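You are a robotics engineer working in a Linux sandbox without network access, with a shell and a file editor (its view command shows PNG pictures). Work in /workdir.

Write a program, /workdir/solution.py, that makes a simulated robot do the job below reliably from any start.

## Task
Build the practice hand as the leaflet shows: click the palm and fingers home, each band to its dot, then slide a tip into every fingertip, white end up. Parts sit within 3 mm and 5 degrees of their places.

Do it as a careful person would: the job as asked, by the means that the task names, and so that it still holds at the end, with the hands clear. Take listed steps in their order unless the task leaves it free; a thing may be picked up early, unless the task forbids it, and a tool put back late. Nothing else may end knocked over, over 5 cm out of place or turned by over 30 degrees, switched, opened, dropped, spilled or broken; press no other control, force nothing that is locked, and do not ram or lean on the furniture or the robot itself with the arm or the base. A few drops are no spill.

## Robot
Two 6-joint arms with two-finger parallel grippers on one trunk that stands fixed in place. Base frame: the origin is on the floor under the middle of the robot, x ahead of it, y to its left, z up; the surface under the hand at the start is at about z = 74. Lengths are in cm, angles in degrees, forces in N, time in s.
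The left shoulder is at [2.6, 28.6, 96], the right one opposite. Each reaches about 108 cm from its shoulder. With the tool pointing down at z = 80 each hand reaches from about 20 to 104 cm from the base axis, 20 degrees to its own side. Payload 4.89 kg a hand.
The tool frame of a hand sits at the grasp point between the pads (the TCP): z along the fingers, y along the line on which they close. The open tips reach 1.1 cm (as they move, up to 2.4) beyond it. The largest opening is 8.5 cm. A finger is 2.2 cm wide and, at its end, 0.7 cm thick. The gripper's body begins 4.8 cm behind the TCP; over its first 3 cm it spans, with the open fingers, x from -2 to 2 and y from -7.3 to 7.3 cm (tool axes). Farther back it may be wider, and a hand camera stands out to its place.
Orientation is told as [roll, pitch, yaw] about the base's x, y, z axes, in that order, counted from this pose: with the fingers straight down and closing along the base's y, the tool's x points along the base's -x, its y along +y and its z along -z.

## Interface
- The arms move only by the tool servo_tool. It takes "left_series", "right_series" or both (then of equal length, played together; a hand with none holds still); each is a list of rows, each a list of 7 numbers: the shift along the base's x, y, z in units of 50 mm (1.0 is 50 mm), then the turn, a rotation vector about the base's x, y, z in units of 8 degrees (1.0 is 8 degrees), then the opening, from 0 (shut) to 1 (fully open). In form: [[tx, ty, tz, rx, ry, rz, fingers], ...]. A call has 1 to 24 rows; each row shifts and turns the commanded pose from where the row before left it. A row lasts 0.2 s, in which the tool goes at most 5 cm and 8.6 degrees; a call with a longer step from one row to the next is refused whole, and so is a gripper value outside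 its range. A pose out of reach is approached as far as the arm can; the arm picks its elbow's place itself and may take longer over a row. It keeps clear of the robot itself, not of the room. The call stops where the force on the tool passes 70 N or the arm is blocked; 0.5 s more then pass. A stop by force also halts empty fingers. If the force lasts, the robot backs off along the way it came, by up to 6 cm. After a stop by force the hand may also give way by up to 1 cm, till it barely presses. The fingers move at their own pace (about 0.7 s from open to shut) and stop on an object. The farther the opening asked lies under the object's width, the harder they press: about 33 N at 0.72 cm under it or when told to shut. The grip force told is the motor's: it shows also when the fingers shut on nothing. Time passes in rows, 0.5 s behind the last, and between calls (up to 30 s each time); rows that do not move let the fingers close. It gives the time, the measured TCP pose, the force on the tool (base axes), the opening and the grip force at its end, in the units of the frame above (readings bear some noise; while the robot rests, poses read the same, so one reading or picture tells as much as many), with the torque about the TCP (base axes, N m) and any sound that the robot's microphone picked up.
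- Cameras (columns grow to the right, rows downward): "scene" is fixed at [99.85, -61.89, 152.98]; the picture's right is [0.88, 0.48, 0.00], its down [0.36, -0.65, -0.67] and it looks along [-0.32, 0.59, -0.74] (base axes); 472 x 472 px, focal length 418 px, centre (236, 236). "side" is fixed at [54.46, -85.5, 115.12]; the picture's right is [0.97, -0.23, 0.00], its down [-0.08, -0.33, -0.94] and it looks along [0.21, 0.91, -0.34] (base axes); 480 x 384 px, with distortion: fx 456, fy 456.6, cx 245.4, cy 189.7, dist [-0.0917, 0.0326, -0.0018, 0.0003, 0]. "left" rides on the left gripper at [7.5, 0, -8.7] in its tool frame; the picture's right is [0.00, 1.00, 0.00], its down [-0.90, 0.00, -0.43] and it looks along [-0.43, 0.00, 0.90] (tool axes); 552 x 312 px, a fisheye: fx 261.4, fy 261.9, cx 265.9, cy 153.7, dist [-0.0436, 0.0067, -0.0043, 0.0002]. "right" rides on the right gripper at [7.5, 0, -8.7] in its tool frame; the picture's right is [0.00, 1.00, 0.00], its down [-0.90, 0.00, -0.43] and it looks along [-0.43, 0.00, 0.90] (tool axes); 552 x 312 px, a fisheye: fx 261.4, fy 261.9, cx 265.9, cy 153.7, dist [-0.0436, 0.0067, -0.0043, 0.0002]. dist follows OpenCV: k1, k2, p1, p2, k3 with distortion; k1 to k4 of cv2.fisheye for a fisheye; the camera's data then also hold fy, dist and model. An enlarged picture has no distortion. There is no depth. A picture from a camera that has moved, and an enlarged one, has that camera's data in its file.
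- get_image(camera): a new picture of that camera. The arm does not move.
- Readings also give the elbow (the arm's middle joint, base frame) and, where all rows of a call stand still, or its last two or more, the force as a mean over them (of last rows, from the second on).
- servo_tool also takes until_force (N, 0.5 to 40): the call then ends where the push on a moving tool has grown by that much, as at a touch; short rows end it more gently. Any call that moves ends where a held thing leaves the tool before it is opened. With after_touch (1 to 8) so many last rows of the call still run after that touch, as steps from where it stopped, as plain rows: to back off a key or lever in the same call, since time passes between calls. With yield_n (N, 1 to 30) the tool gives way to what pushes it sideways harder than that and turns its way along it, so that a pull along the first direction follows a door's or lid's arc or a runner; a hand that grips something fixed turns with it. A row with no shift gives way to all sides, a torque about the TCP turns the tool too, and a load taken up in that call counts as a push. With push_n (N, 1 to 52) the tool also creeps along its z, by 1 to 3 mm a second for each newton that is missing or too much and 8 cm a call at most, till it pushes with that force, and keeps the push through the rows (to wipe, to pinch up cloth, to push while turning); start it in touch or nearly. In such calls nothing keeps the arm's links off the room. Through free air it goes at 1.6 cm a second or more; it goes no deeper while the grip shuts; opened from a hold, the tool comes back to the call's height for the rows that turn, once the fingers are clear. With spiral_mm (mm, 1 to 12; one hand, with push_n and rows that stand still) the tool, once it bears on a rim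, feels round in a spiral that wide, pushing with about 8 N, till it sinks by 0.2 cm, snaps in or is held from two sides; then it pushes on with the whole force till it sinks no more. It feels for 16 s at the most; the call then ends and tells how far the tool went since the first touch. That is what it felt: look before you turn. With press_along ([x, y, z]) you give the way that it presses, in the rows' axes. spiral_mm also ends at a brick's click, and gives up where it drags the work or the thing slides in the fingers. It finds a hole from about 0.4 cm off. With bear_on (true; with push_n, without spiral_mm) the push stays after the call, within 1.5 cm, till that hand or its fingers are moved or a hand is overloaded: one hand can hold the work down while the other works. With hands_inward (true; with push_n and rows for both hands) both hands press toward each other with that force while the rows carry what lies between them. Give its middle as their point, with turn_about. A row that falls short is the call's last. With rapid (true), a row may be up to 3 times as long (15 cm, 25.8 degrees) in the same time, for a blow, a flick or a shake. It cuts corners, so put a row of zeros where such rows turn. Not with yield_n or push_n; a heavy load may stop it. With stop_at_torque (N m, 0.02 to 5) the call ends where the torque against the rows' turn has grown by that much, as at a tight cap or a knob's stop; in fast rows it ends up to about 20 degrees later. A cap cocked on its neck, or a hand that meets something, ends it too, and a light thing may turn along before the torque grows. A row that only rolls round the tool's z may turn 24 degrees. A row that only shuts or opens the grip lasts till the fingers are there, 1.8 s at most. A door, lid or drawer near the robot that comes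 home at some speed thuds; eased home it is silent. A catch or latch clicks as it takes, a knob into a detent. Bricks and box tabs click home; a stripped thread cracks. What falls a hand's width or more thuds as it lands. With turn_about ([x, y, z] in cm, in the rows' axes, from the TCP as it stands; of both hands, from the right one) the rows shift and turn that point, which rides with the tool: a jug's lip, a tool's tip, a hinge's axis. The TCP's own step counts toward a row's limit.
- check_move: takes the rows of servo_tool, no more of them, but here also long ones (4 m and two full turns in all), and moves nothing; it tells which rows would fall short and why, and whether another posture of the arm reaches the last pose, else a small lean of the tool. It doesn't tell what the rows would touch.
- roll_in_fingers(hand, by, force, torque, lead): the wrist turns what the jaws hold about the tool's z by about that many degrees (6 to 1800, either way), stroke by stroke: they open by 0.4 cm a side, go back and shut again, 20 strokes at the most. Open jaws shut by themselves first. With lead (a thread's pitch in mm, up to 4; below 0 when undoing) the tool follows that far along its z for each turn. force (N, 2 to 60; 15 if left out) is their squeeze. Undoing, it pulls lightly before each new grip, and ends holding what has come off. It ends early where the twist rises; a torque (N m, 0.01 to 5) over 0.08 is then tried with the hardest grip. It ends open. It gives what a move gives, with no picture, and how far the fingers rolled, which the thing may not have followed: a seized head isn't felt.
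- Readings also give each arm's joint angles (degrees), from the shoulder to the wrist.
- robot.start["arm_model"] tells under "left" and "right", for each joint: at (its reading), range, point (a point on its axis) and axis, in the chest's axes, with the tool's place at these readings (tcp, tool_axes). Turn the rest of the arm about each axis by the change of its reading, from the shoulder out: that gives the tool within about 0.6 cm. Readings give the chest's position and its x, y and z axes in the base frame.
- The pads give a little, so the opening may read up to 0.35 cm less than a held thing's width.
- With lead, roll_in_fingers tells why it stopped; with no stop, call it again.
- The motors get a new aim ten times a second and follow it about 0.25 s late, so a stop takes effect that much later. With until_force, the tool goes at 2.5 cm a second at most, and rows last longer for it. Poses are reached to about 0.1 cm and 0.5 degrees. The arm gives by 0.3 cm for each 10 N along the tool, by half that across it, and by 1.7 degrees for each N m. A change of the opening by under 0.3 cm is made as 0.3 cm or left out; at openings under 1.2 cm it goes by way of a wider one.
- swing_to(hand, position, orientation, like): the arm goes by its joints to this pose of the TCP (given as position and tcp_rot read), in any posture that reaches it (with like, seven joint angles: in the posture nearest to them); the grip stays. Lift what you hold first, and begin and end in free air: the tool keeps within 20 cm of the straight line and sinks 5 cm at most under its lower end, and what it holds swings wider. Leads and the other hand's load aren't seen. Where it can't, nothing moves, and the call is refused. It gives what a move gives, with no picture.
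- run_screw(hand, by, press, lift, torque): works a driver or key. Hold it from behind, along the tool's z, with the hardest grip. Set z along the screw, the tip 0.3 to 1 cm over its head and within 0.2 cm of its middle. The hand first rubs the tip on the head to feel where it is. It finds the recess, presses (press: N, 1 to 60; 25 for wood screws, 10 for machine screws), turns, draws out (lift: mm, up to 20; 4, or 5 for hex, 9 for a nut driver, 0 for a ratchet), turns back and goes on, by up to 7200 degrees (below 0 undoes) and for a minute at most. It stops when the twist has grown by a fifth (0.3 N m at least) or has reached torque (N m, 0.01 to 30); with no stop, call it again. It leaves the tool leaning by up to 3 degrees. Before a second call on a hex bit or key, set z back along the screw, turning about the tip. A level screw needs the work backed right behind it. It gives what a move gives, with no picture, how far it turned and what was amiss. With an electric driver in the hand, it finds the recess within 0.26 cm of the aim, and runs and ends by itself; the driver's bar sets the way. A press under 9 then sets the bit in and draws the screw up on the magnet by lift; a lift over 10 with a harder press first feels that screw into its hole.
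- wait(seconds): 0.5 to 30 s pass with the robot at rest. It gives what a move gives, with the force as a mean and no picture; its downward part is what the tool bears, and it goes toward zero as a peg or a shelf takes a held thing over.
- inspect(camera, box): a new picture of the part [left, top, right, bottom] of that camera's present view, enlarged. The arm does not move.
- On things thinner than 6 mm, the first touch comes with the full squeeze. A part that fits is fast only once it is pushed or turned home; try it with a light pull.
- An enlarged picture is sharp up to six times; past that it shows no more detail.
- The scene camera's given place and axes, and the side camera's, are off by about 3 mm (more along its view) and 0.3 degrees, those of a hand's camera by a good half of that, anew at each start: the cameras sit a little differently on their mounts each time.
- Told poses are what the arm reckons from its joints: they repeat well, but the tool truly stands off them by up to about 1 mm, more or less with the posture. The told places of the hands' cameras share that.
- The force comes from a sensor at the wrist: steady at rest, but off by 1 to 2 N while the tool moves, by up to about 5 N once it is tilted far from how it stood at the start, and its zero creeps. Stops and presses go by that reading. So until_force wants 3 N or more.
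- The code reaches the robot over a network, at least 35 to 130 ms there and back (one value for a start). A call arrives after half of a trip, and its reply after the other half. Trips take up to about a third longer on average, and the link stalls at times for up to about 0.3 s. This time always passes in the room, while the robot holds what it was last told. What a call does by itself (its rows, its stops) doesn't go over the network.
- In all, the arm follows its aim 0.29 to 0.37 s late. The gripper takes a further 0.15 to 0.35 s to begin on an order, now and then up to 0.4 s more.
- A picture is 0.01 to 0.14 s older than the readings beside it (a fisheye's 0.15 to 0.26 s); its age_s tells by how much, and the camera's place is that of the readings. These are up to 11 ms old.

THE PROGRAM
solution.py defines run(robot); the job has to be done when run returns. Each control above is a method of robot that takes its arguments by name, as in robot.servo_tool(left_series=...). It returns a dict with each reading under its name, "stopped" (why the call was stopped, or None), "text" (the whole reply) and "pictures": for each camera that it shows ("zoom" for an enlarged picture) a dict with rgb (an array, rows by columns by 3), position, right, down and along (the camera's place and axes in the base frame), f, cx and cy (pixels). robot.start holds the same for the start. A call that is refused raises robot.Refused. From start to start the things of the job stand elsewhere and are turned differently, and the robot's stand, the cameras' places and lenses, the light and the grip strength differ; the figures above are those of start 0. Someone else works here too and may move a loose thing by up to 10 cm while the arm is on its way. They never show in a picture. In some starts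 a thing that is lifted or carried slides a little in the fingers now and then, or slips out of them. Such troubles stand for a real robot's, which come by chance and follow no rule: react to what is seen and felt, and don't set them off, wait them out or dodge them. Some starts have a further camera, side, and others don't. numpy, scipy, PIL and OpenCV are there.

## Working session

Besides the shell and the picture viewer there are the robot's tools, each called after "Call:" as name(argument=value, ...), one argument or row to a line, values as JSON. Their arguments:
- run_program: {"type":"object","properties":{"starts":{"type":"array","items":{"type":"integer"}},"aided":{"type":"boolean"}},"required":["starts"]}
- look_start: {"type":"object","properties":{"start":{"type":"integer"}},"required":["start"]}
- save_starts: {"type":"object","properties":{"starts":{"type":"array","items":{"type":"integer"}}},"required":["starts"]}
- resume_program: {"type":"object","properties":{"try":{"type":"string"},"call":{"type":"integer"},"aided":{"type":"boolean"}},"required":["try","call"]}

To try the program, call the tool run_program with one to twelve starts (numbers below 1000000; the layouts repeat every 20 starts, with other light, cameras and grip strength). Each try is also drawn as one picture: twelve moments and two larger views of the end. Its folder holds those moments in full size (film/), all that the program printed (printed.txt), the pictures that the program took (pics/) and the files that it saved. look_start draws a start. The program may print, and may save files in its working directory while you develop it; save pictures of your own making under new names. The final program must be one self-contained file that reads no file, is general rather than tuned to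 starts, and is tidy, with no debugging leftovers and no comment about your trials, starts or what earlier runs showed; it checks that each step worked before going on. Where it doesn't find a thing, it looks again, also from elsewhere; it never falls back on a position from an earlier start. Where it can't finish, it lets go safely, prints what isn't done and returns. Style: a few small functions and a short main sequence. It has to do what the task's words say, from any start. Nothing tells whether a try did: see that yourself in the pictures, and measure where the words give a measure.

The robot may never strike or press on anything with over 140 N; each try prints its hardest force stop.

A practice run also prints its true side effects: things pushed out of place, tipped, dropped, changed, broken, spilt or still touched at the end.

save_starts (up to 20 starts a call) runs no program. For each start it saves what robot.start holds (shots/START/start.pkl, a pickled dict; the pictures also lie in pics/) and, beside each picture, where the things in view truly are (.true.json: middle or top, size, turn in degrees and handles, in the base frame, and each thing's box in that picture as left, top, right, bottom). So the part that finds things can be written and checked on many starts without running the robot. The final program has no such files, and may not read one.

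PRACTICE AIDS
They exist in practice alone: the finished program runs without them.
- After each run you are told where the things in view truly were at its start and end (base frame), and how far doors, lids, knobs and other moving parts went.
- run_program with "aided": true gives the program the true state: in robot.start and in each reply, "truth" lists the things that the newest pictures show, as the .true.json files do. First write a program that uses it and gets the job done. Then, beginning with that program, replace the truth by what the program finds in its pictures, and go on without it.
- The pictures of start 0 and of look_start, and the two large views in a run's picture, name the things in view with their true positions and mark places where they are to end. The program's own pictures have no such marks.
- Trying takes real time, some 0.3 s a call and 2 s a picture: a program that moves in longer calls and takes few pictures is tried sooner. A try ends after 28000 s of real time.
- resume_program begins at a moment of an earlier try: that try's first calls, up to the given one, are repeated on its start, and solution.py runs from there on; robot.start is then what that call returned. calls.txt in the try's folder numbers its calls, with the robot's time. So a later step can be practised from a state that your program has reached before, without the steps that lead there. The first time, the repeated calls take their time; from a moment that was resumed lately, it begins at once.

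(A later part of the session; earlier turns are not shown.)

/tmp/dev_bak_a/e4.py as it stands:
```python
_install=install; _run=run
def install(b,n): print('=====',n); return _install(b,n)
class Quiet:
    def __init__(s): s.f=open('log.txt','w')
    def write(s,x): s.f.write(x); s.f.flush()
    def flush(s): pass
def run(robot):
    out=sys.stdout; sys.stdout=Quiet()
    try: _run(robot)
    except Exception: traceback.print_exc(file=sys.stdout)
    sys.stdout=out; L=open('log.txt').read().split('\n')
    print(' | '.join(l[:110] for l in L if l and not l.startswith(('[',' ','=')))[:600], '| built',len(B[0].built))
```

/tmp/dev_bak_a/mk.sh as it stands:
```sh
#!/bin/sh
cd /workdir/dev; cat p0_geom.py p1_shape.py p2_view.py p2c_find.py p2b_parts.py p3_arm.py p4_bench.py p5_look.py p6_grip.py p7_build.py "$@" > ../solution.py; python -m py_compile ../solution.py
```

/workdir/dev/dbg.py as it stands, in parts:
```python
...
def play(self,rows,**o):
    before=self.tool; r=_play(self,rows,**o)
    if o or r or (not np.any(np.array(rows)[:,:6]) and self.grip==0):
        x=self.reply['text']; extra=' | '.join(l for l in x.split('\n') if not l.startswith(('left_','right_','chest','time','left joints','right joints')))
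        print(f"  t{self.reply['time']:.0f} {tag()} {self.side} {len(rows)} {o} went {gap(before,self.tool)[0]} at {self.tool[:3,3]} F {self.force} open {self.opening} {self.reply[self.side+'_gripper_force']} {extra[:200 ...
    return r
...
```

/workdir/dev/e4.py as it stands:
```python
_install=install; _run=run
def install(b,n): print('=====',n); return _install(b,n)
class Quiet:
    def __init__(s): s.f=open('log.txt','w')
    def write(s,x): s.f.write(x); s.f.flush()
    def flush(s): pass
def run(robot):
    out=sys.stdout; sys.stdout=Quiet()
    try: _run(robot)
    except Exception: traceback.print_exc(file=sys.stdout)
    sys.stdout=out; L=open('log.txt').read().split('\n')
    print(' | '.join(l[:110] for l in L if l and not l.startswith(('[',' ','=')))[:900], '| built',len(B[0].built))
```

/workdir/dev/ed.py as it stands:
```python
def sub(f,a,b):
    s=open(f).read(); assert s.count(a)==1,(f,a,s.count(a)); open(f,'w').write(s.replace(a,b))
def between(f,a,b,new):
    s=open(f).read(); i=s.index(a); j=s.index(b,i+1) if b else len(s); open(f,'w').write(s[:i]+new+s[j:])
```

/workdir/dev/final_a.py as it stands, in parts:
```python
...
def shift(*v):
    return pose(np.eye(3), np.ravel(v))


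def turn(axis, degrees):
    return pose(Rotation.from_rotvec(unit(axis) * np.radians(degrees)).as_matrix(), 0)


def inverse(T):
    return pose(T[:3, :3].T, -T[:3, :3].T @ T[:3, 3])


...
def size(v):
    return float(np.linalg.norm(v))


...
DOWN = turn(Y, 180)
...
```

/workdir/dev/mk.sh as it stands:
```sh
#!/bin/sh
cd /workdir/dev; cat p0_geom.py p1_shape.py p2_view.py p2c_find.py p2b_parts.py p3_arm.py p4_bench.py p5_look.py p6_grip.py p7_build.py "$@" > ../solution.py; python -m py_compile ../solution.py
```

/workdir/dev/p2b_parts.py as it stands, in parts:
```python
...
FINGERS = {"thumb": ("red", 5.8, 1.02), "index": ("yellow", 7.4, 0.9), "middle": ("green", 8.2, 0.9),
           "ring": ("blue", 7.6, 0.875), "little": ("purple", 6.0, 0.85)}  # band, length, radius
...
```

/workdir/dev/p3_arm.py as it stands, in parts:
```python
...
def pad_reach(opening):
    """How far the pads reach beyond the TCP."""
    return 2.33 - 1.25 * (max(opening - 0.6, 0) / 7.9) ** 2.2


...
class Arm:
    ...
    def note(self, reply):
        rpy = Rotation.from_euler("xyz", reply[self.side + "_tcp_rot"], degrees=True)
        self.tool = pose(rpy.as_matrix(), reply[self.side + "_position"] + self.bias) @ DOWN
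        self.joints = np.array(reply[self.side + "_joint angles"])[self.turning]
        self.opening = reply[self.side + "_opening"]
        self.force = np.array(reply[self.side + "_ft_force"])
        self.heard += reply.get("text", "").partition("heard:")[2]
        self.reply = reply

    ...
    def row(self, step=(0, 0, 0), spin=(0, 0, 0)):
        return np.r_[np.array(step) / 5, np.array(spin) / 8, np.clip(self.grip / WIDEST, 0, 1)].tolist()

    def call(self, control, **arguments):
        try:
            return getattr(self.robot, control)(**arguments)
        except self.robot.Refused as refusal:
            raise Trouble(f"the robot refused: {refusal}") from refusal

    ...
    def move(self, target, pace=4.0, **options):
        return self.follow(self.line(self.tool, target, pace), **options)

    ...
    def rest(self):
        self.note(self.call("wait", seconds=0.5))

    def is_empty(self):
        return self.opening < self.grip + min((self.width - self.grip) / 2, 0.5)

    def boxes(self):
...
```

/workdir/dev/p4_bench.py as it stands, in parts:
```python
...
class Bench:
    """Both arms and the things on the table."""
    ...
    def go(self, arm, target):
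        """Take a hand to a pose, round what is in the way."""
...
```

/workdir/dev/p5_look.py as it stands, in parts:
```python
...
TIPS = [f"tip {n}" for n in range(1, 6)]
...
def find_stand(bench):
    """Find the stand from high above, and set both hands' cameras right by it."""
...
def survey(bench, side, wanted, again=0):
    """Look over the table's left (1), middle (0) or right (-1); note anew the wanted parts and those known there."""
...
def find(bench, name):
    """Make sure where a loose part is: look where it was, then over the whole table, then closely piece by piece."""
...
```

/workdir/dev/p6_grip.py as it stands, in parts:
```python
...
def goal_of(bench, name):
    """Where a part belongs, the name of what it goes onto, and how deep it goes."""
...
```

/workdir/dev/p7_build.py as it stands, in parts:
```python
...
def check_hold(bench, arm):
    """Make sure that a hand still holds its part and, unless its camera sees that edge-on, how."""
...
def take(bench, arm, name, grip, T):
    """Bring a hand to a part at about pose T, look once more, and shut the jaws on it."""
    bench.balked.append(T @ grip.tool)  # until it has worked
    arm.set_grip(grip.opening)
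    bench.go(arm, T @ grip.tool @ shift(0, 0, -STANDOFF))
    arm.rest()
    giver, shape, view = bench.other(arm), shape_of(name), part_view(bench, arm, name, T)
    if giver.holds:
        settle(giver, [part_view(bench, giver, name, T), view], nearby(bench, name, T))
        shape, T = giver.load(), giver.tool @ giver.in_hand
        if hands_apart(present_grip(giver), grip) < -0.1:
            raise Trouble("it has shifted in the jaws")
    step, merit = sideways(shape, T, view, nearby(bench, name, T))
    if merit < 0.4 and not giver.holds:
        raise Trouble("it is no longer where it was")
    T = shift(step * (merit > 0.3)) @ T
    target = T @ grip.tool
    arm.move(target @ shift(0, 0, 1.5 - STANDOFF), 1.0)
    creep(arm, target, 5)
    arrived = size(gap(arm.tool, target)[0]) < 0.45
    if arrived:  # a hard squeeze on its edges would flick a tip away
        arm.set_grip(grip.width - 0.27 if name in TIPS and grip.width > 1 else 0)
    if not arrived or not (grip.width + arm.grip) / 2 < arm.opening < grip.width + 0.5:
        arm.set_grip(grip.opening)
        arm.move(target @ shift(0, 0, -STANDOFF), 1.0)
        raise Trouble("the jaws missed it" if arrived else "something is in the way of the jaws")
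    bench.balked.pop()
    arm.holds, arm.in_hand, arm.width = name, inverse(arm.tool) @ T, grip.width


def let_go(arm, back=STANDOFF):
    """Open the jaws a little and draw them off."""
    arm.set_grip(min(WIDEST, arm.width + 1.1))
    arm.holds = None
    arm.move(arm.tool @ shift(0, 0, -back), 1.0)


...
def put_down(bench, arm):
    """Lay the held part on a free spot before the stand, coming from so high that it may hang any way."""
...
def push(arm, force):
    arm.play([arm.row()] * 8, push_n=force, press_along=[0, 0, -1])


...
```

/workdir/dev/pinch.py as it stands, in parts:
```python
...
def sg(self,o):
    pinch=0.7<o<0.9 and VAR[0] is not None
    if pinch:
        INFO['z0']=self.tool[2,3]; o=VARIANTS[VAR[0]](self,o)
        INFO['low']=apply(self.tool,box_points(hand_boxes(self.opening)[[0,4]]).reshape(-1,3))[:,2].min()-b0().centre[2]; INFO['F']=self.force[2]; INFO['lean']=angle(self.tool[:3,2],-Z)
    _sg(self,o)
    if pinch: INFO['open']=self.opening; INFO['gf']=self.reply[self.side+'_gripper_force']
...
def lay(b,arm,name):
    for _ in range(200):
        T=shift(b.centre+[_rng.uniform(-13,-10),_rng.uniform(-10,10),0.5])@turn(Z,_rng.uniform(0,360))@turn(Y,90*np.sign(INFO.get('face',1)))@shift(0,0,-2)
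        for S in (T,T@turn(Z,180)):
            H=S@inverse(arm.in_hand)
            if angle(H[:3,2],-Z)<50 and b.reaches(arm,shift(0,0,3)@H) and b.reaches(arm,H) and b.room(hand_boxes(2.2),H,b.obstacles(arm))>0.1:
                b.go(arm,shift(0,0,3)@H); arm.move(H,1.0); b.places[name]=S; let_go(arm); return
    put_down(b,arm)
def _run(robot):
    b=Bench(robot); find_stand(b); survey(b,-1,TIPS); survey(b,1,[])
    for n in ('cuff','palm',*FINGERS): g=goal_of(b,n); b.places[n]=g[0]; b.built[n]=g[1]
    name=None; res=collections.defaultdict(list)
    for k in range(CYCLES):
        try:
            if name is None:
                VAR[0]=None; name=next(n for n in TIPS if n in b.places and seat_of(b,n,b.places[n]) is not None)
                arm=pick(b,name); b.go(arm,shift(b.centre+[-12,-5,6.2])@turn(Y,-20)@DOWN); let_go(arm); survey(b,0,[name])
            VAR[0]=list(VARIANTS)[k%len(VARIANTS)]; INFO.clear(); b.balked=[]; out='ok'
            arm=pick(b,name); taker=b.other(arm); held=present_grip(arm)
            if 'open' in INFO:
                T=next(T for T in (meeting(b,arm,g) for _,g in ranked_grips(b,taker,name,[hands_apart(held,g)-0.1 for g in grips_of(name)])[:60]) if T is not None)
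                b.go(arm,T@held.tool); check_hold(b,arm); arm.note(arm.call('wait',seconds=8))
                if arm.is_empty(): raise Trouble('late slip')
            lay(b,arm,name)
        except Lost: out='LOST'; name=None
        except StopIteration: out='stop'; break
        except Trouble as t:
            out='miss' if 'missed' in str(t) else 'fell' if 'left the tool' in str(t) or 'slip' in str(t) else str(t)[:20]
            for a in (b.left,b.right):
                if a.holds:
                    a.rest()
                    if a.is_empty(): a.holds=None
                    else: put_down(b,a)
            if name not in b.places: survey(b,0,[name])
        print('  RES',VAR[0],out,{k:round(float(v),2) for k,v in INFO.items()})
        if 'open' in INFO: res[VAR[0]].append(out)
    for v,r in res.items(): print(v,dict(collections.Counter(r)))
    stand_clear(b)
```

Call:
run_program(
  starts=[101,107,112,116],
)

```text
start 101: the program ran to its end; ended at 1276 s after 687 calls; force stops 0; side effects: none; picture: runs/067_start101/film.png
truly, at the start (base frame, cm): hand stand middle [73.3, 9.0, 77.1], turned -90.0 degrees; gold wrist cuff middle [81.3, 33.6, 75.5], turned -116.0 degrees; long french tip middle [72.4, -10.8, 77.0], turned -86.0 degrees; long french tip middle [72.7, -15.8, 77.0], turned -86.0 degrees; long french tip middle [73.2, -20.8, 77.0], turned -86.0 degrees; long french tip middle [73.5, -25.8, 77.0], turned -86.0 degrees; long french tip middle [73.7, -30.8, 77.0], turned -86.0 degrees; practice palm middle [79.9, 48.1, 76.3], turned 44.0 degrees; practice thumb middle [61.3, 54.3, 75.0], turned 157.0 degrees; index finger middle [63.8, 28.2, 79.4], turned -90.0 degrees; middle finger middle [63.8,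 33.2, 79.8], turned -90.0 degrees; ring finger middle [63.8, 48.2, 79.5], turned -90.0 degrees; little finger middle [63.8, 38.2, 78.7], turned -90.0 degrees; right practice hand parts board middle [73.1, -20.8, 75.1], turned -86.0 degrees; left practice hand parts board middle [69.3, 38.2, 75.3], turned -90.0 degrees
truly, at the end (base frame, cm): hand stand middle [73.3, 9.0, 77.1], turned -90.0 degrees; gold wrist cuff middle [81.3, 33.6, 75.5], turned -116.0 degrees; long french tip middle [50.4, -26.4, 74.1], turned 31.0 degrees; long french tip middle [72.8, -15.8, 77.0], turned -86.0 degrees; long french tip middle [59.0, 8.8, 74.1], turned -91.0 degrees; long french tip middle [73.4, -25.8, 77.0], turned -86.0 degrees; long french tip middle [73.8, -30.8, 77.0], turned -86.0 degrees; practice palm middle [79.9, 48.1, 76.3], turned 44.0 degrees; practice thumb middle [61.3, 54.3, 75.0], turned 157.0 degrees; index finger middle [63.8, 28.2, 79.4], turned -90.0 degrees; middle finger middle [63.8, 33.2, 79.8], turned -90.0 degrees; ring finger middle [63.8, 48.2, 79.5], turned -90.0 degrees; little finger middle [63.8, 38.2, 78.7], turned -90.0 degrees; left practice hand parts board middle [69.3, 38.2, 75.3], turned -90.0 degrees
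p3 {'fell': 1} | built 7

start 107: the program ran to its end; ended at 1305 s after 684 calls; force stops 0; side effects: hand tip0 on the floor; picture: runs/067_start107/film.png
truly, at the start (base frame, cm): hand stand middle [73.3, 9.0, 77.1], turned -90.0 degrees; gold wrist cuff middle [77.7, 43.9, 75.9], turned 99.0 degrees; long french tip middle [64.1, -8.8, 77.0], turned -91.0 degrees; long french tip middle [64.0, -13.8, 77.0], turned -91.0 degrees; long french tip middle [64.1, -18.8, 77.0], turned -91.0 degrees; long french tip middle [64.0, -23.8, 77.0], turned -91.0 degrees; long french tip middle [63.8, -28.8, 77.0], turned -91.0 degrees; practice palm middle [79.6, 28.9, 76.4], turned -20.0 degrees; practice thumb middle [65.2, 54.6, 75.0], turned -38.0 degrees; index finger middle [63.7, 28.8, 79.4], turned -91.0 degrees; middle finger middle [63.9, 33.8, 79.8], turned -91.0 degrees; ring finger middle [64.2, 48.8, 79.5], turned -91.0 degrees; little finger middle [64.0, 38.8, 78.7], turned -91.0 degrees; left practice hand parts board middle [69.5, 38.7, 75.3], turned -91.0 degrees; right practice hand parts board middle [64.0, -18.8, 75.1], turned -91.0 degrees
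truly, at the end (base frame, cm): hand stand middle [73.3, 9.0, 77.1], turned -90.0 degrees; gold wrist cuff middle [77.7, 43.9, 75.9], turned 99.0 degrees; long french tip middle [59.0, 27.8, 0.1], turned -98.0 degrees; long french tip middle [63.9, -13.8, 77.0], turned -91.0 degrees; long french tip middle [58.9, 9.0, 74.5], turned -180.0 degrees; long french tip middle [63.8, -23.8, 77.0], turned -91.0 degrees; long french tip middle [63.7, -28.8, 77.0], turned -91.0 degrees; practice palm middle [79.6, 28.9, 76.4], turned -20.0 degrees; practice thumb middle [65.2, 54.6, 75.0], turned -38.0 degrees; index finger middle [63.7, 28.8, 79.4], turned -91.0 degrees; middle finger middle [63.9, 33.8, 79.8], turned -91.0 degrees; ring finger middle [64.2, 48.8, 79.5], turned -91.0 degrees; little finger middle [64.0, 38.8, 78.7], turned -91.0 degrees; left practice hand parts board middle [69.5, 38.7, 75.3], turned -91.0 degrees; right practice hand parts board middle [63.9, -18.8, 75.1], turned -91.0 degrees
p3 {'fell': 1} | built 7

start 112: the program ran to its end; ended at 1924 s after 879 calls; force stops 0; side effects: hand tip2 on the floor; picture: runs/067_start112/film.png
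truly, at the start (base frame, cm): hand stand middle [63.3, 14.0, 77.1], turned -90.0 degrees; gold wrist cuff middle [68.4, 52.3, 75.9], turned 83.0 degrees; long french tip middle [50.8, -3.6, 77.0], turned -75.0 degrees; long french tip middle [52.1, -8.4, 77.0], turned -75.0 degrees; long french tip middle [53.5, -13.2, 77.0], turned -75.0 degrees; long french tip middle [54.8, -18.1, 77.0], turned -75.0 degrees; long french tip middle [55.9, -23.0, 77.0], turned -75.0 degrees; practice palm middle [69.9, 44.4, 76.3], turned 19.0 degrees; practice thumb middle [45.8, 43.8, 75.0], turned 154.0 degrees; index finger middle [54.7, 33.6, 79.4], turned -84.0 degrees; middle finger middle [54.2, 38.6, 79.8], turned -84.0 degrees; ring finger middle [52.7, 53.5, 79.5], turned -84.0 degrees; little finger middle [53.7, 43.5, 78.7], turned -84.0 degrees; left practice hand parts board middle [59.2, 44.1, 75.3], turned -84.0 degrees; right practice hand parts board middle [53.4, -13.3, 75.1], turned -75.0 degrees
truly, at the end (base frame, cm): hand stand middle [63.3, 14.0, 77.1], turned -90.0 degrees; gold wrist cuff middle [68.4, 52.3, 75.9], turned 83.0 degrees; long french tip middle [50.7, 23.1, 74.1], turned 45.0 degrees; long french tip middle [52.3, -8.4, 77.0], turned -76.0 degrees; long french tip middle [-27.4, -53.1, 0.1], turned -13.0 degrees; long french tip middle [54.9, -18.0, 77.0], turned -76.0 degrees; long french tip middle [56.1, -22.9, 77.0], turned -76.0 degrees; practice palm middle [69.9, 44.4, 76.3], turned 19.0 degrees; practice thumb middle [45.8, 43.8, 75.0], turned 154.0 degrees; index finger middle [54.7, 33.6, 79.4], turned -84.0 degrees; middle finger middle [54.2, 38.6, 79.8], turned -84.0 degrees; ring finger middle [52.7, 53.5, 79.5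], turned -84.0 degrees; little finger middle [53.7, 43.5, 78.7], turned -84.0 degrees; left practice hand parts board middle [59.2, 44.1, 75.3], turned -84.0 degrees; right practice hand parts board middle [53.6, -13.2, 75.1], turned -76.0 degrees
p3 {'ok': 3, 'fell': 4} | p7 {'ok': 7, 'fell': 1} | plain {'ok': 6} | built 7

start 116: the program ran to its end; ended at 1224 s after 673 calls; force stops 0; side effects: none; picture: runs/067_start116/film.png
truly, at the start (base frame, cm): hand stand middle [68.3, 4.0, 77.1], turned -90.0 degrees; gold wrist cuff middle [74.1, 32.1, 75.9], turned -16.0 degrees; long french tip middle [60.7, -15.7, 77.0], turned -63.0 degrees; long french tip middle [62.9, -20.2, 77.0], turned -63.0 degrees; long french tip middle [65.3, -24.6, 77.0], turned -63.0 degrees; long french tip middle [67.5, -29.1, 77.0], turned -63.0 degrees; long french tip middle [69.7, -33.6, 77.0], turned -63.0 degrees; practice palm middle [74.3, 23.7, 76.5], turned 17.0 degrees; practice thumb middle [51.8, 36.1, 75.0], turned -137.0 degrees; index finger middle [60.2, 23.8, 79.4], turned -87.0 degrees; middle finger middle [60.0, 28.8, 79.8], turned -87.0 degrees; ring finger middle [59.1, 43.7, 79.5], turned -87.0 degrees; little finger middle [59.7, 33.7, 78.7], turned -87.0 degrees; right practice hand parts board middle [65.2, -24.6, 75.1], turned -63.0 degrees; left practice hand parts board middle [65.2, 34.1, 75.3], turned -87.0 degrees
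truly, at the end (base frame, cm): hand stand middle [68.3, 4.0, 77.1], turned -90.0 degrees; gold wrist cuff middle [74.1, 32.1, 75.9], turned -16.0 degrees; long french tip middle [53.9, 9.9, 74.5], turned 0.0 degrees; long french tip middle [63.0, -20.2, 77.0], turned -63.0 degrees; long french tip middle [53.9, 4.0, 74.5], turned -180.0 degrees; long french tip middle [67.6, -29.0, 77.0], turned -63.0 degrees; long french tip middle [69.8, -33.5, 77.0], turned -63.0 degrees; practice palm middle [74.3, 23.7, 76.5], turned 17.0 degrees; practice thumb middle [51.8, 36.1, 75.0], turned -137.0 degrees; index finger middle [60.2, 23.8, 79.4], turned -87.0 degrees; middle finger middle [60.0, 28.8, 79.8], turned -87.0 degrees; ring finger middle [59.1, 43.7, 79.5], turned -87.0 degrees; little finger middle [59.7, 33.7, 78.7], turned -87.0 degrees; left practice hand parts board middle [65.2, 34.1, 75.3], turned -87.0 degrees; right practice hand parts board middle [65.3, -24.6, 75.1], turned -63.0 degrees
 | built 7
```

```bash
cd /workdir/dev; ./mk.sh; cp ../solution.py clean_v6.py; cp clean_v5.py ../solution.py; cd ../runs; for s in 101 107 112 116; do echo == $s; grep "RES" 067_start$s/log.txt | cut -c1-150 | awk '{c[$0]++; if(c[$0]<=1) print}'; done
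```

```text
== 101
  RES plain ok {}
  RES p3 fell {'z0': 76.62, 'low': 0.16, 'F': 2.4, 'lean': 19.8, 'open': 1.06, 'gf': 22.5}
  RES p7 ok {}
  RES p3 ok {}
  RES p7 fell {}
== 107
  RES plain fell {}
  RES p3 fell {'z0': 76.61, 'low': 0.08, 'F': 3.8, 'lean': 20.1, 'open': 1.08, 'gf': 18.0}
  RES p7 ok {}
  RES plain ok {}
  RES p3 ok {}
== 112
  RES plain ok {}
  RES p3 ok {'z0': 76.61, 'low': 0.06, 'F': 1.5, 'lean': 19.5, 'open': 1.08, 'gf': 18.6}
  RES p7 ok {'z0': 76.59, 'low': 0.04, 'F': 6.6, 'lean': 19.4, 'open': 1.08, 'gf': 18.5}
  RES plain something is in the  {}
  RES p3 something is in the  {}
  RES p7 ok {'z0': 76.66, 'low': 0.05, 'F': 6.2, 'lean': 19.7, 'open': 1.08, 'gf': 18.1}
  RES plain ok {'z0': 76.61, 'low': 0.06, 'F': -1.0, 'lean': 20.1, 'open': 1.08, 'gf': 18.7}
  RES p3 ok {'z0': 76.6, 'low': 0.05, 'F': 2.5, 'lean': 20.1, 'open': 1.08, 'gf': 17.6}
  RES p7 ok {'z0': 76.61, 'low': 0.03, 'F': 7.7, 'lean': 19.9, 'open': 1.08, 'gf': 18.6}
  RES plain ok {'z0': 76.61, 'low': 0.06, 'F': 0.4, 'lean': 19.5, 'open': 1.08, 'gf': 19.4}
  RES p3 fell {'z0': 76.59, 'low': 0.03, 'F': 2.4, 'lean': 19.4, 'open': 1.08, 'gf': 18.3}
  RES p7 ok {'z0': 76.6, 'low': 0.04, 'F': 6.1, 'lean': 19.8, 'open': 1.08, 'gf': 18.0}
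  RES plain ok {'z0': 76.62, 'low': 0.07, 'F': -1.7, 'lean': 19.7, 'open': 1.08, 'gf': 19.7}
  RES p3 fell {'z0': 76.62, 'low': 0.07, 'F': 1.0, 'lean': 20.2, 'open': 1.08, 'gf': 19.0}
  RES p7 ok {'z0': 76.6, 'low': 0.05, 'F': 6.3, 'lean': 19.8, 'open': 1.08, 'gf': 18.1}
  RES plain ok {'z0': 76.61, 'low': 0.06, 'F': 0.0, 'lean': 20.4, 'open': 1.08, 'gf': 18.8}
  RES p3 ok {'z0': 76.59, 'low': 0.04, 'F': 4.2, 'lean': 19.9, 'open': 1.08, 'gf': 19.2}
  RES p7 ok {'z0': 76.59, 'low': 0.03, 'F': 6.7, 'lean': 19.8, 'open': 1.08, 'gf': 18.8}
  RES plain ok {'z0': 76.61, 'low': 0.05, 'F': -1.7, 'lean': 19.6, 'open': 1.08, 'gf': 18.6}
  RES p3 fell {'z0': 76.61, 'low': 0.05, 'F': 3.1, 'lean': 19.5, 'open': 1.08, 'gf': 18.4}
  RES p7 fell {'z0': 76.61, 'low': 0.05, 'F': 5.4, 'lean': 20.2, 'open': 1.08, 'gf': 19.5}
  RES plain ok {'z0': 76.62, 'low': 0.07, 'F': 1.0, 'lean': 20.1, 'open': 1.08, 'gf': 19.9}
  RES p3 fell {'z0': 76.62, 'low': 0.05, 'F': 3.3, 'lean': 19.7, 'open': 1.08, 'gf': 19.3}
  RES p7 ok {'z0': 76.61, 'low': 0.05, 'F': 5.9, 'lean': 20.0, 'open': 1.08, 'gf': 18.0}
== 116
  RES plain ok {}
  RES p3 ok {}
  RES p7 ok {}
  RES p3 fell {}
```

```bash
cd /workdir/dev; mkdir -p bak6; cp p[0-7]*.py bak6/; python3 - <<'E'
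from ed import *
sub('p3_arm.py','''        self.opening = reply[self.side + "_opening"]
''','''        self.opening, self.squeeze = reply[self.side + "_opening"], reply[self.side + "_gripper_force"]
''')
sub('p3_arm.py','''        return self.opening < self.grip + min((self.width - self.grip) / 2, 0.5)
''','''        """Jaws that were told to shut are empty if they have; a light pinch is empty if it meets no force."""
        return self.squeeze < 1.2 if self.grip else self.opening < min(self.width / 2, 0.5)
''')
sub('p7_build.py','''    if not arrived or not (grip.width + arm.grip) / 2 < arm.opening < grip.width + 0.5:
''','''    arm.width = grip.width
    if not arrived or arm.is_empty() or not grip.width / 2 < arm.opening < grip.width + 0.5:
''')
sub('p7_build.py','''    arm.holds, arm.in_hand, arm.width = name, inverse(arm.tool) @ T, grip.width
''','''    arm.holds, arm.in_hand = name, inverse(arm.tool) @ T
''')
sub('pinch.py','''    put_down(b,arm)
def _run''','''    b.go(arm,shift(b.centre+[-12,-5,6.8])@turn(X,35)@DOWN); let_go(arm); survey(b,0,[name])
def _run''')
sub('pinch.py','''b.go(arm,shift(b.centre+[-12,-5,6.2])@turn(Y,-20)@DOWN); let_go(arm); survey(b,0,[name])''','''b.go(arm,shift(b.centre+[-12,-5,6.8])@turn(X,35)@DOWN); let_go(arm); survey(b,0,[name])''')
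sub('pinch.py','''b.go(arm,T@held.tool); check_hold(b,arm); arm.note(arm.call('wait',seconds=8))''','''INFO['gf1']=arm.squeeze; b.go(arm,T@held.tool); INFO['gf2']=arm.squeeze; check_hold(b,arm); arm.note(arm.call('wait',seconds=8)); INFO['gf3']=arm.squeeze''')
sub('pinch.py','''            if name not in b.places: survey(b,0,[name])
''','''            at=INFO.pop('arm').tool[:3,3] if 'arm' in INFO else None
            if name not in b.places or out=='miss': survey(b,0,[name])
            if at is not None: INFO['flew']=size((b.places[name][:3,3]-at)[:2]) if name in b.places else 99
        INFO.pop('arm',0)
''')
sub('pinch.py',"INFO['z0']=self.tool[2,3]; ","INFO['arm']=self; ")
E
cat > pv.py <<'E'

CYCLES=12
def at(x):
    def f(arm,o): push(arm,5); return x
    return f
VARIANTS={x:at(x) for x in (1.1,1.08,1.06,1.04,1.02,1.0)}
E
./mk.sh dbg.py e4.py pinch.py pv.py
```

```text
(no output)
```

Call:
run_program(
  starts=[101,112],
)

```text
start 101: the program ran to its end; ended at 806 s after 384 calls; force stops 0; side effects: none; picture: runs/068_start101/film.png
truly, at the start (base frame, cm): hand stand middle [73.3, 9.0, 77.1], turned -90.0 degrees; gold wrist cuff middle [81.3, 33.6, 75.5], turned -116.0 degrees; long french tip middle [72.4, -10.8, 77.0], turned -86.0 degrees; long french tip middle [72.7, -15.8, 77.0], turned -86.0 degrees; long french tip middle [73.2, -20.8, 77.0], turned -86.0 degrees; long french tip middle [73.5, -25.8, 77.0], turned -86.0 degrees; long french tip middle [73.7, -30.8, 77.0], turned -86.0 degrees; practice palm middle [79.9, 48.1, 76.3], turned 44.0 degrees; practice thumb middle [61.3, 54.3, 75.0], turned 157.0 degrees; index finger middle [63.8, 28.2, 79.4], turned -90.0 degrees; middle finger middle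 [63.8, 33.2, 79.8], turned -90.0 degrees; ring finger middle [63.8, 48.2, 79.5], turned -90.0 degrees; little finger middle [63.8, 38.2, 78.7], turned -90.0 degrees; right practice hand parts board middle [73.1, -20.8, 75.1], turned -86.0 degrees; left practice hand parts board middle [69.3, 38.2, 75.3], turned -90.0 degrees
truly, at the end (base frame, cm): hand stand middle [73.3, 9.0, 77.1], turned -90.0 degrees; gold wrist cuff middle [81.3, 33.6, 75.5], turned -116.0 degrees; long french tip middle [61.8, 8.5, 74.1], turned 3.0 degrees; long french tip middle [73.1, -15.8, 77.0], turned -86.0 degrees; long french tip middle [63.2, 8.9, 74.1], turned -173.0 degrees; long french tip middle [73.6, -25.8, 77.0], turned -86.0 degrees; long french tip middle [74.0, -30.8, 77.0], turned -86.0 degrees; practice palm middle [79.9, 48.1, 76.3], turned 44.0 degrees; practice thumb middle [61.3, 54.3, 75.0], turned 157.0 degrees; index finger middle [63.8, 28.2, 79.4], turned -90.0 degrees; middle finger middle [63.8, 33.2, 79.8], turned -90.0 degrees; ring finger middle [63.8, 48.2, 79.5], turned -90.0 degrees; little finger middle [63.8, 38.2, 78.7], turned -90.0 degrees; left practice hand parts board middle [69.3, 38.2, 75.3], turned -90.0 degrees
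1.08 {'ok': 1} | 1.06 {'fell': 1} | 1.04 {'ok': 1} | built 7

start 112: the program ran to its end; ended at 1006 s after 501 calls; force stops 0; side effects: hand tip2 is still touched; picture: runs/068_start112/film.png
truly, at the start (base frame, cm): hand stand middle [63.3, 14.0, 77.1], turned -90.0 degrees; gold wrist cuff middle [68.4, 52.3, 75.9], turned 83.0 degrees; long french tip middle [50.8, -3.6, 77.0], turned -75.0 degrees; long french tip middle [52.1, -8.4, 77.0], turned -75.0 degrees; long french tip middle [53.5, -13.2, 77.0], turned -75.0 degrees; long french tip middle [54.8, -18.1, 77.0], turned -75.0 degrees; long french tip middle [55.9, -23.0, 77.0], turned -75.0 degrees; practice palm middle [69.9, 44.4, 76.3], turned 19.0 degrees; practice thumb middle [45.8, 43.8, 75.0], turned 154.0 degrees; index finger middle [54.7, 33.6, 79.4], turned -84.0 degrees; middle finger middle [54.2, 38.6, 79.8], turned -84.0 degrees; ring finger middle [52.7, 53.5, 79.5], turned -84.0 degrees; little finger middle [53.7, 43.5, 78.7], turned -84.0 degrees; left practice hand parts board middle [59.2, 44.1, 75.3], turned -84.0 degrees; right practice hand parts board middle [53.4, -13.3, 75.1], turned -75.0 degrees
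truly, at the end (base frame, cm): hand stand middle [63.3, 14.0, 77.1], turned -90.0 degrees; gold wrist cuff middle [68.4, 52.3, 75.9], turned 83.0 degrees; long french tip middle [50.8, -3.6, 77.0], turned -76.0 degrees; long french tip middle [52.1, -8.4, 77.0], turned -76.0 degrees; long french tip middle [46.9, 42.1, 100.9], turned -90.0 degrees; long french tip middle [54.7, -18.1, 77.0], turned -76.0 degrees; long french tip middle [50.4, 11.7, 74.1], turned 66.0 degrees; practice palm middle [69.9, 44.4, 76.3], turned 19.0 degrees; practice thumb middle [45.8, 43.8, 75.0], turned 154.0 degrees; index finger middle [54.7, 33.6, 79.4], turned -84.0 degrees; middle finger middle [54.2, 38.6, 79.8], turned -84.0 degrees; ring finger middle [52.7, 53.5, 79.5], turned -84.0 degrees; little finger middle [53.7, 43.5, 78.7], turned -84.0 degrees; left practice hand parts board middle [59.2, 44.1, 75.3], turned -84.0 degrees; right practice hand parts board middle [53.4, -13.3, 75.1], turned -76.0 degrees
1.1 {'miss': 1, 'fell': 1} | 1.08 {'ok': 1, 'fell': 1} | 1.06 {'fell': 1} | 1.04 {'ok': 1, 'miss': 1} | 1.02 {'miss': 1, 'ok': 1} | 1.0 {'ok': 1, 'miss': 1} | built 7
```

```bash
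cd /workdir/runs; cp ../dev/clean_v5.py ../solution.py; for s in 101 112; do echo == $s; grep "RES\|Error" 068_start$s/log.txt | cut -c1-190; done
```

```text
== 101
  RES 1.1 ok {}
  RES 1.08 ok {'low': 0.14, 'F': 5.1, 'lean': 20.0, 'open': 1.06, 'gf': 9.0, 'gf1': 8.5, 'gf2': 8.6, 'gf3': 8.6}
  RES 1.06 fell {'low': 0.14, 'F': 4.2, 'lean': 20.2, 'open': 1.06, 'gf': 8.2, 'gf1': 8.5, 'gf2': 8.1, 'gf3': 8.5, 'flew': 2.09}
  RES 1.04 ok {'low': 0.1, 'F': 4.6, 'lean': 34.6, 'open': 1.06, 'gf': 29.2, 'gf1': 28.7, 'gf2': 28.6, 'gf3': 28.7}
  RES 1.02 something is in the  {}
  RES 1.0 something is in the  {}
  RES 1.1 something is in the  {}
  RES 1.08 something is in the  {}
  RES 1.06 something is in the  {}
  RES 1.04 something is in the  {}
  RES 1.02 something is in the  {}
  RES 1.0 something is in the  {}
== 112
  RES 1.1 miss {'low': -0.02, 'F': 6.7, 'lean': 19.8, 'open': 1.36, 'gf': 0.2, 'flew': 2.55}
  RES 1.08 ok {'low': -0.04, 'F': 5.2, 'lean': 19.8, 'open': 1.08, 'gf': 9.1, 'gf1': 9.1, 'gf2': 9.0, 'gf3': 9.2}
  RES 1.06 fell {'low': -0.05, 'F': 3.6, 'lean': 20.0, 'open': 1.08, 'gf': 8.6, 'flew': 1.3}
  RES 1.04 ok {'low': -0.04, 'F': 5.3, 'lean': 19.8, 'open': 1.08, 'gf': 11.5, 'gf1': 11.5, 'gf2': 11.5, 'gf3': 11.4}
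  RES 1.02 miss {'low': 0.12, 'F': 3.9, 'lean': 20.5, 'open': 1.08, 'gf': 1.1, 'flew': 0.88}
  RES 1.0 ok {'low': 0.11, 'F': 3.6, 'lean': 20.3, 'open': 1.08, 'gf': 3.4, 'gf1': 4.5, 'gf2': 4.2, 'gf3': 4.5}
  RES 1.1 fell {'low': 0.12, 'F': 3.5, 'lean': 19.6, 'open': 1.08, 'gf': 8.2, 'flew': 0.99}
  RES 1.08 fell {'low': 0.1, 'F': 6.1, 'lean': 19.8, 'open': 1.08, 'gf': 1.5, 'gf1': 1.6, 'gf2': 1.7, 'flew': 43.27}
  RES 1.06 ok {}
  RES 1.04 miss {'low': -0.04, 'F': 6.1, 'lean': 20.2, 'open': 1.08, 'gf': 0.0, 'flew': 2.62}
  RES 1.02 ok {'low': -0.04, 'F': 4.2, 'lean': 19.9, 'open': 1.08, 'gf': 2.1, 'gf1': 1.4, 'gf2': 1.7, 'gf3': 2.0}
  RES 1.0 miss {'low': -0.05, 'F': 5.2, 'lean': 19.7, 'open': 1.28, 'gf': 0.0, 'flew': 2.58}
```

```bash
cd /workdir/dev; cat > pv2.py <<'E'

def _run(robot):
    b=Bench(robot); a=b.right
    def cmd(x,n=2):
        t=a.reply['time']; a.grip=x; a.play([a.row()]*n); r=(a.opening,a.squeeze,round(a.reply['time']-t,1)); a.rest(); a.rest(); return f'{x:.2f}:{r}>{a.opening},{a.squeeze}'
    for x in (1.1,1.05,1.0): cmd(2.2); print('  air',cmd(x),cmd(x-0.03),cmd(x))
    find_stand(b); survey(b,-1,TIPS)
    for n in ('cuff','palm',*FINGERS): g=goal_of(b,n); b.places[n]=g[0]; b.built[n]=g[1]
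    name=next(n for n in TIPS if n in b.places); find(b,name); T=b.places[name]
    H=T@shift(0,0,4)@DOWN@shift(0,0,1.2-pad_reach(1.1)); cmd(2.2); b.go(a,H@shift(0,0,-4)); a.move(H,1.0)
    for k in range(2):
        for x in (1.16,1.13,1.1,1.08,1.06,1.04,1.02,1.0,0.96): cmd(2.2); print('  from wide',cmd(x))
    for k in range(2):
        cmd(2.2); print('  steps',*[cmd(x) for x in (1.2,1.16,1.13,1.1,1.07,1.04,1.01,1.04,1.07,1.1)])
    cmd(2.2); a.grip=1.3; 
    for k in range(2):
        cmd(2.2); rows=[a.row()[:6]+[x/8.5] for x in np.linspace(2.0,1.08,8)]; a.grip=1.08; a.play(rows+[a.row()]*2); print('  ramp',a.opening,a.squeeze,cmd(1.08))
    cmd(2.2); a.move(H@shift(0,0,-5))
E
./mk.sh dbg.py e4.py pv2.py
```

```text
(no output)
```

Call:
run_program(
  starts=[101,112],
)

```text
start 101: the program ran to its end; ended at 372 s after 285 calls; force stops 0; side effects: none; picture: runs/069_start101/film.png
truly, at the start (base frame, cm): hand stand middle [73.3, 9.0, 77.1], turned -90.0 degrees; gold wrist cuff middle [81.3, 33.6, 75.5], turned -116.0 degrees; long french tip middle [72.4, -10.8, 77.0], turned -86.0 degrees; long french tip middle [72.7, -15.8, 77.0], turned -86.0 degrees; long french tip middle [73.2, -20.8, 77.0], turned -86.0 degrees; long french tip middle [73.5, -25.8, 77.0], turned -86.0 degrees; long french tip middle [73.7, -30.8, 77.0], turned -86.0 degrees; practice palm middle [79.9, 48.1, 76.3], turned 44.0 degrees; practice thumb middle [61.3, 54.3, 75.0], turned 157.0 degrees; index finger middle [63.8, 28.2, 79.4], turned -90.0 degrees; middle finger middle [63.8, 33.2, 79.8], turned -90.0 degrees; ring finger middle [63.8, 48.2, 79.5], turned -90.0 degrees; little finger middle [63.8, 38.2, 78.7], turned -90.0 degrees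; right practice hand parts board middle [73.1, -20.8, 75.1], turned -86.0 degrees; left practice hand parts board middle [69.3, 38.2, 75.3], turned -90.0 degrees
truly, at the end (base frame, cm): hand stand middle [73.3, 9.0, 77.1], turned -90.0 degrees; gold wrist cuff middle [81.3, 33.6, 75.5], turned -116.0 degrees; long french tip middle [72.5, -10.8, 77.0], turned -86.0 degrees; long french tip middle [72.8, -15.8, 77.0], turned -86.0 degrees; long french tip middle [73.3, -20.8, 77.0], turned -86.0 degrees; long french tip middle [73.5, -25.8, 77.0], turned -86.0 degrees; long french tip middle [73.8, -30.8, 77.0], turned -86.0 degrees; practice palm middle [79.9, 48.1, 76.3], turned 44.0 degrees; practice thumb middle [61.3, 54.3, 75.0], turned 157.0 degrees; index finger middle [63.8, 28.2, 79.4], turned -90.0 degrees; middle finger middle [63.8, 33.2, 79.8], turned -90.0 degrees; ring finger middle [63.8, 48.2, 79.5], turned -90.0 degrees; little finger middle [63.8, 38.2, 78.7], turned -90.0 degrees; right practice hand parts board middle [73.1, -20.8, 75.1], turned -86.0 degrees; left practice hand parts board middle [69.3, 38.2, 75.3], turned -90.0 degrees; practice hand leaflet middle [109.9, 4.5, 87.3], turned -75.0 degrees
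 | built 7

start 112: the program ran to its end; ended at 357 s after 285 calls; force stops 0; side effects: none; picture: runs/069_start112/film.png
truly, at the start (base frame, cm): hand stand middle [63.3, 14.0, 77.1], turned -90.0 degrees; gold wrist cuff middle [68.4, 52.3, 75.9], turned 83.0 degrees; long french tip middle [50.8, -3.6, 77.0], turned -75.0 degrees; long french tip middle [52.1, -8.4, 77.0], turned -75.0 degrees; long french tip middle [53.5, -13.2, 77.0], turned -75.0 degrees; long french tip middle [54.8, -18.1, 77.0], turned -75.0 degrees; long french tip middle [55.9, -23.0, 77.0], turned -75.0 degrees; practice palm middle [69.9, 44.4, 76.3], turned 19.0 degrees; practice thumb middle [45.8, 43.8, 75.0], turned 154.0 degrees; index finger middle [54.7, 33.6, 79.4], turned -84.0 degrees; middle finger middle [54.2, 38.6, 79.8], turned -84.0 degrees; ring finger middle [52.7, 53.5, 79.5], turned -84.0 degrees; little finger middle [53.7, 43.5, 78.7], turned -84.0 degrees; left practice hand parts board middle [59.2, 44.1, 75.3], turned -84.0 degrees; right practice hand parts board middle [53.4, -13.3, 75.1], turned -75.0 degrees
truly, at the end (base frame, cm): hand stand middle [63.3, 14.0, 77.1], turned -90.0 degrees; gold wrist cuff middle [68.4, 52.3, 75.9], turned 83.0 degrees; long french tip middle [50.9, -3.6, 77.0], turned -75.0 degrees; long french tip middle [52.1, -8.4, 77.0], turned -75.0 degrees; long french tip middle [53.5, -13.3, 77.0], turned -75.0 degrees; long french tip middle [54.7, -18.1, 77.0], turned -75.0 degrees; long french tip middle [55.9, -23.0, 77.0], turned -75.0 degrees; practice palm middle [69.9, 44.4, 76.3], turned 19.0 degrees; practice thumb middle [45.8, 43.8, 75.0], turned 154.0 degrees; index finger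 middle [54.7, 33.6, 79.4], turned -84.0 degrees; middle finger middle [54.2, 38.6, 79.8], turned -84.0 degrees; ring finger middle [52.7, 53.5, 79.5], turned -84.0 degrees; little finger middle [53.7, 43.5, 78.7], turned -84.0 degrees; right practice hand parts board middle [53.4, -13.3, 75.1], turned -75.0 degrees; left practice hand parts board middle [59.2, 44.1, 75.3], turned -84.0 degrees
 | built 7
```

```bash
cd /workdir/runs; cp ../dev/clean_v5.py ../solution.py; for s in 101 112; do echo == $s; grep "air\|from wide\|steps\|ramp\|Error" 069_start$s/log.txt | cut -c1-400; done
```

```text
== 101
  air 1.10:(1.06, 0.0, 1.5)>1.06,0.1 1.07:(1.06, 0.1, 1.1)>1.06,0.1 1.10:(1.06, 0.1, 1.2)>1.06,0.0
  air 1.05:(1.06, 0.0, 1.8)>1.06,0.1 1.02:(1.06, 0.0, 1.1)>1.06,0.1 1.05:(1.06, 0.1, 1.1)>1.06,0.1
  air 1.00:(0.95, 0.0, 1.6)>0.95,0.1 0.97:(0.95, 0.1, 1.2)>0.95,0.0 1.00:(0.95, 0.1, 1.2)>0.95,0.2
  from wide 1.16:(1.18, 0.0, 1.4)>1.18,0.1
  from wide 1.13:(1.18, 0.0, 1.6)>1.18,0.0
  from wide 1.10:(1.06, 1.1, 1.5)>1.06,2.0
  from wide 1.08:(1.06, 0.1, 1.6)>1.06,0.5
  from wide 1.06:(1.06, 0.0, 1.5)>1.06,0.0
  from wide 1.04:(1.06, 3.6, 1.5)>1.06,3.0
  from wide 1.02:(1.06, 4.2, 1.5)>1.06,4.3
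  from wide 1.00:(1.06, 5.0, 1.6)>1.06,4.7
  from wide 0.96:(1.06, 19.6, 1.5)>1.06,18.5
  from wide 1.16:(1.1, 0.1, 1.6)>1.1,0.1
  from wide 1.13:(1.1, 0.0, 1.6)>1.1,0.1
  from wide 1.10:(1.1, 0.0, 1.5)>1.1,0.1
  from wide 1.08:(1.1, 0.1, 1.4)>1.1,0.0
  from wide 1.06:(1.06, 2.6, 1.5)>1.06,1.7
  from wide 1.04:(1.06, 0.4, 1.5)>1.06,0.3
  from wide 1.02:(1.06, 3.3, 1.6)>1.06,3.2
  from wide 1.00:(1.1, 3.9, 1.8)>1.1,4.5
  from wide 0.96:(1.06, 18.6, 1.9)>1.06,18.3
  steps 1.20:(1.22, 0.1, 1.4)>1.22,0.0 1.16:(1.22, 0.0, 1.1)>1.22,0.0 1.13:(1.22, 0.0, 1.1)>1.22,0.0 1.10:(1.22, 0.0, 1.1)>1.22,0.0 1.07:(1.06, 0.4, 1.9)>1.06,0.1 1.04:(1.06, 0.6, 1.1)>1.06,0.6 1.01:(1.06, 0.6, 1.1)>1.06,1.1 1.04:(1.06, 1.0, 1.1)>1.06,0.7 1.07:(1.06, 0.7, 1.1)>1.06,1.0 1.10:(1.06, 0.6, 1.1)>1.06,1.0
  steps 1.20:(1.22, 0.0, 1.6)>1.22,0.0 1.16:(1.22, 0.1, 1.2)>1.22,0.1 1.13:(1.22, 0.1, 1.1)>1.22,0.0 1.10:(1.22, 0.0, 1.1)>1.22,0.0 1.07:(1.06, 0.4, 1.8)>1.06,0.6 1.04:(1.06, 0.3, 1.2)>1.06,0.1 1.01:(1.06, 0.6, 1.2)>1.06,0.3 1.04:(1.06, 0.6, 1.1)>1.06,0.3 1.07:(1.06, 0.7, 1.1)>1.06,0.7 1.10:(1.06, 0.6, 1.2)>1.06,0.3
  ramp 1.1 0.1 1.08:(1.1, 0.1, 1.2)>1.1,0.0
  ramp 1.06 1.8 1.08:(1.06, 1.6, 1.1)>1.06,1.2
== 112
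  air 1.10:(1.08, 0.1, 1.5)>1.08,0.1 1.07:(1.08, 0.0, 1.0)>1.08,0.1 1.10:(1.08, 0.1, 1.0)>1.08,0.2
  air 1.05:(1.08, 0.1, 1.5)>1.08,0.1 1.02:(1.08, 0.0, 1.0)>1.08,0.0 1.05:(1.08, 0.1, 1.1)>1.08,0.0
  air 1.00:(0.97, 0.2, 1.5)>0.97,0.1 0.97:(0.97, 0.0, 1.0)>0.97,0.1 1.00:(0.97, 0.1, 1.1)>0.97,0.1
  from wide 1.16:(1.17, 0.0, 1.4)>1.17,0.1
  from wide 1.13:(1.17, 0.0, 1.2)>1.17,0.1
  from wide 1.10:(1.08, 0.8, 1.5)>1.08,0.5
  from wide 1.08:(1.08, 0.5, 1.4)>1.08,0.1
  from wide 1.06:(1.08, 0.3, 1.4)>1.08,0.2
  from wide 1.04:(1.08, 2.5, 1.4)>1.08,2.4
  from wide 1.02:(1.08, 3.5, 1.5)>1.08,3.7
  from wide 1.00:(1.08, 3.5, 1.4)>1.08,3.7
  from wide 0.96:(1.08, 17.5, 1.8)>1.08,17.7
  from wide 1.16:(1.12, 0.0, 1.3)>1.12,0.2
  from wide 1.13:(1.12, 0.1, 1.3)>1.12,0.1
  from wide 1.10:(1.12, 0.0, 1.4)>1.12,0.1
  from wide 1.08:(1.12, 0.0, 1.4)>1.12,0.1
  from wide 1.06:(1.08, 2.3, 1.3)>1.08,1.4
  from wide 1.04:(1.08, 0.7, 1.5)>1.08,0.0
  from wide 1.02:(1.08, 2.7, 1.4)>1.08,2.7
  from wide 1.00:(1.08, 3.3, 1.4)>1.08,3.3
  from wide 0.96:(1.08, 17.9, 1.9)>1.08,18.0
  steps 1.20:(1.21, 0.0, 1.3)>1.21,0.1 1.16:(1.21, 0.1, 1.0)>1.21,0.1 1.13:(1.21, 0.0, 1.0)>1.21,0.0 1.10:(1.21, 0.0, 1.1)>1.21,0.2 1.07:(1.08, 0.7, 1.6)>1.08,0.8 1.04:(1.08, 0.4, 1.1)>1.08,0.0 1.01:(1.08, 0.0, 1.0)>1.08,0.5 1.04:(1.08, 1.3, 1.0)>1.08,1.1 1.07:(1.08, 0.4, 1.1)>1.08,0.7 1.10:(1.08, 0.7, 1.1)>1.08,0.3
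  steps 1.20:(1.21, 0.0, 1.4)>1.21,0.1 1.16:(1.21, 0.0, 1.0)>1.21,0.0 1.13:(1.21, 0.1, 1.0)>1.21,0.0 1.10:(1.21, 0.0, 1.1)>1.21,0.0 1.07:(1.08, 0.7, 1.7)>1.08,0.7 1.04:(1.08, 0.9, 1.0)>1.08,0.6 1.01:(1.08, 0.9, 1.1)>1.08,0.7 1.04:(1.08, 1.2, 1.0)>1.08,1.0 1.07:(1.08, 0.7, 1.0)>1.08,0.9 1.10:(1.08, 1.1, 1.1)>1.08,1.0
  ramp 1.08 0.5 1.08:(1.08, 0.4, 1.0)>1.08,0.1
  ramp 1.08 0.5 1.08:(1.08, 0.2, 1.0)>1.08,0.1
```

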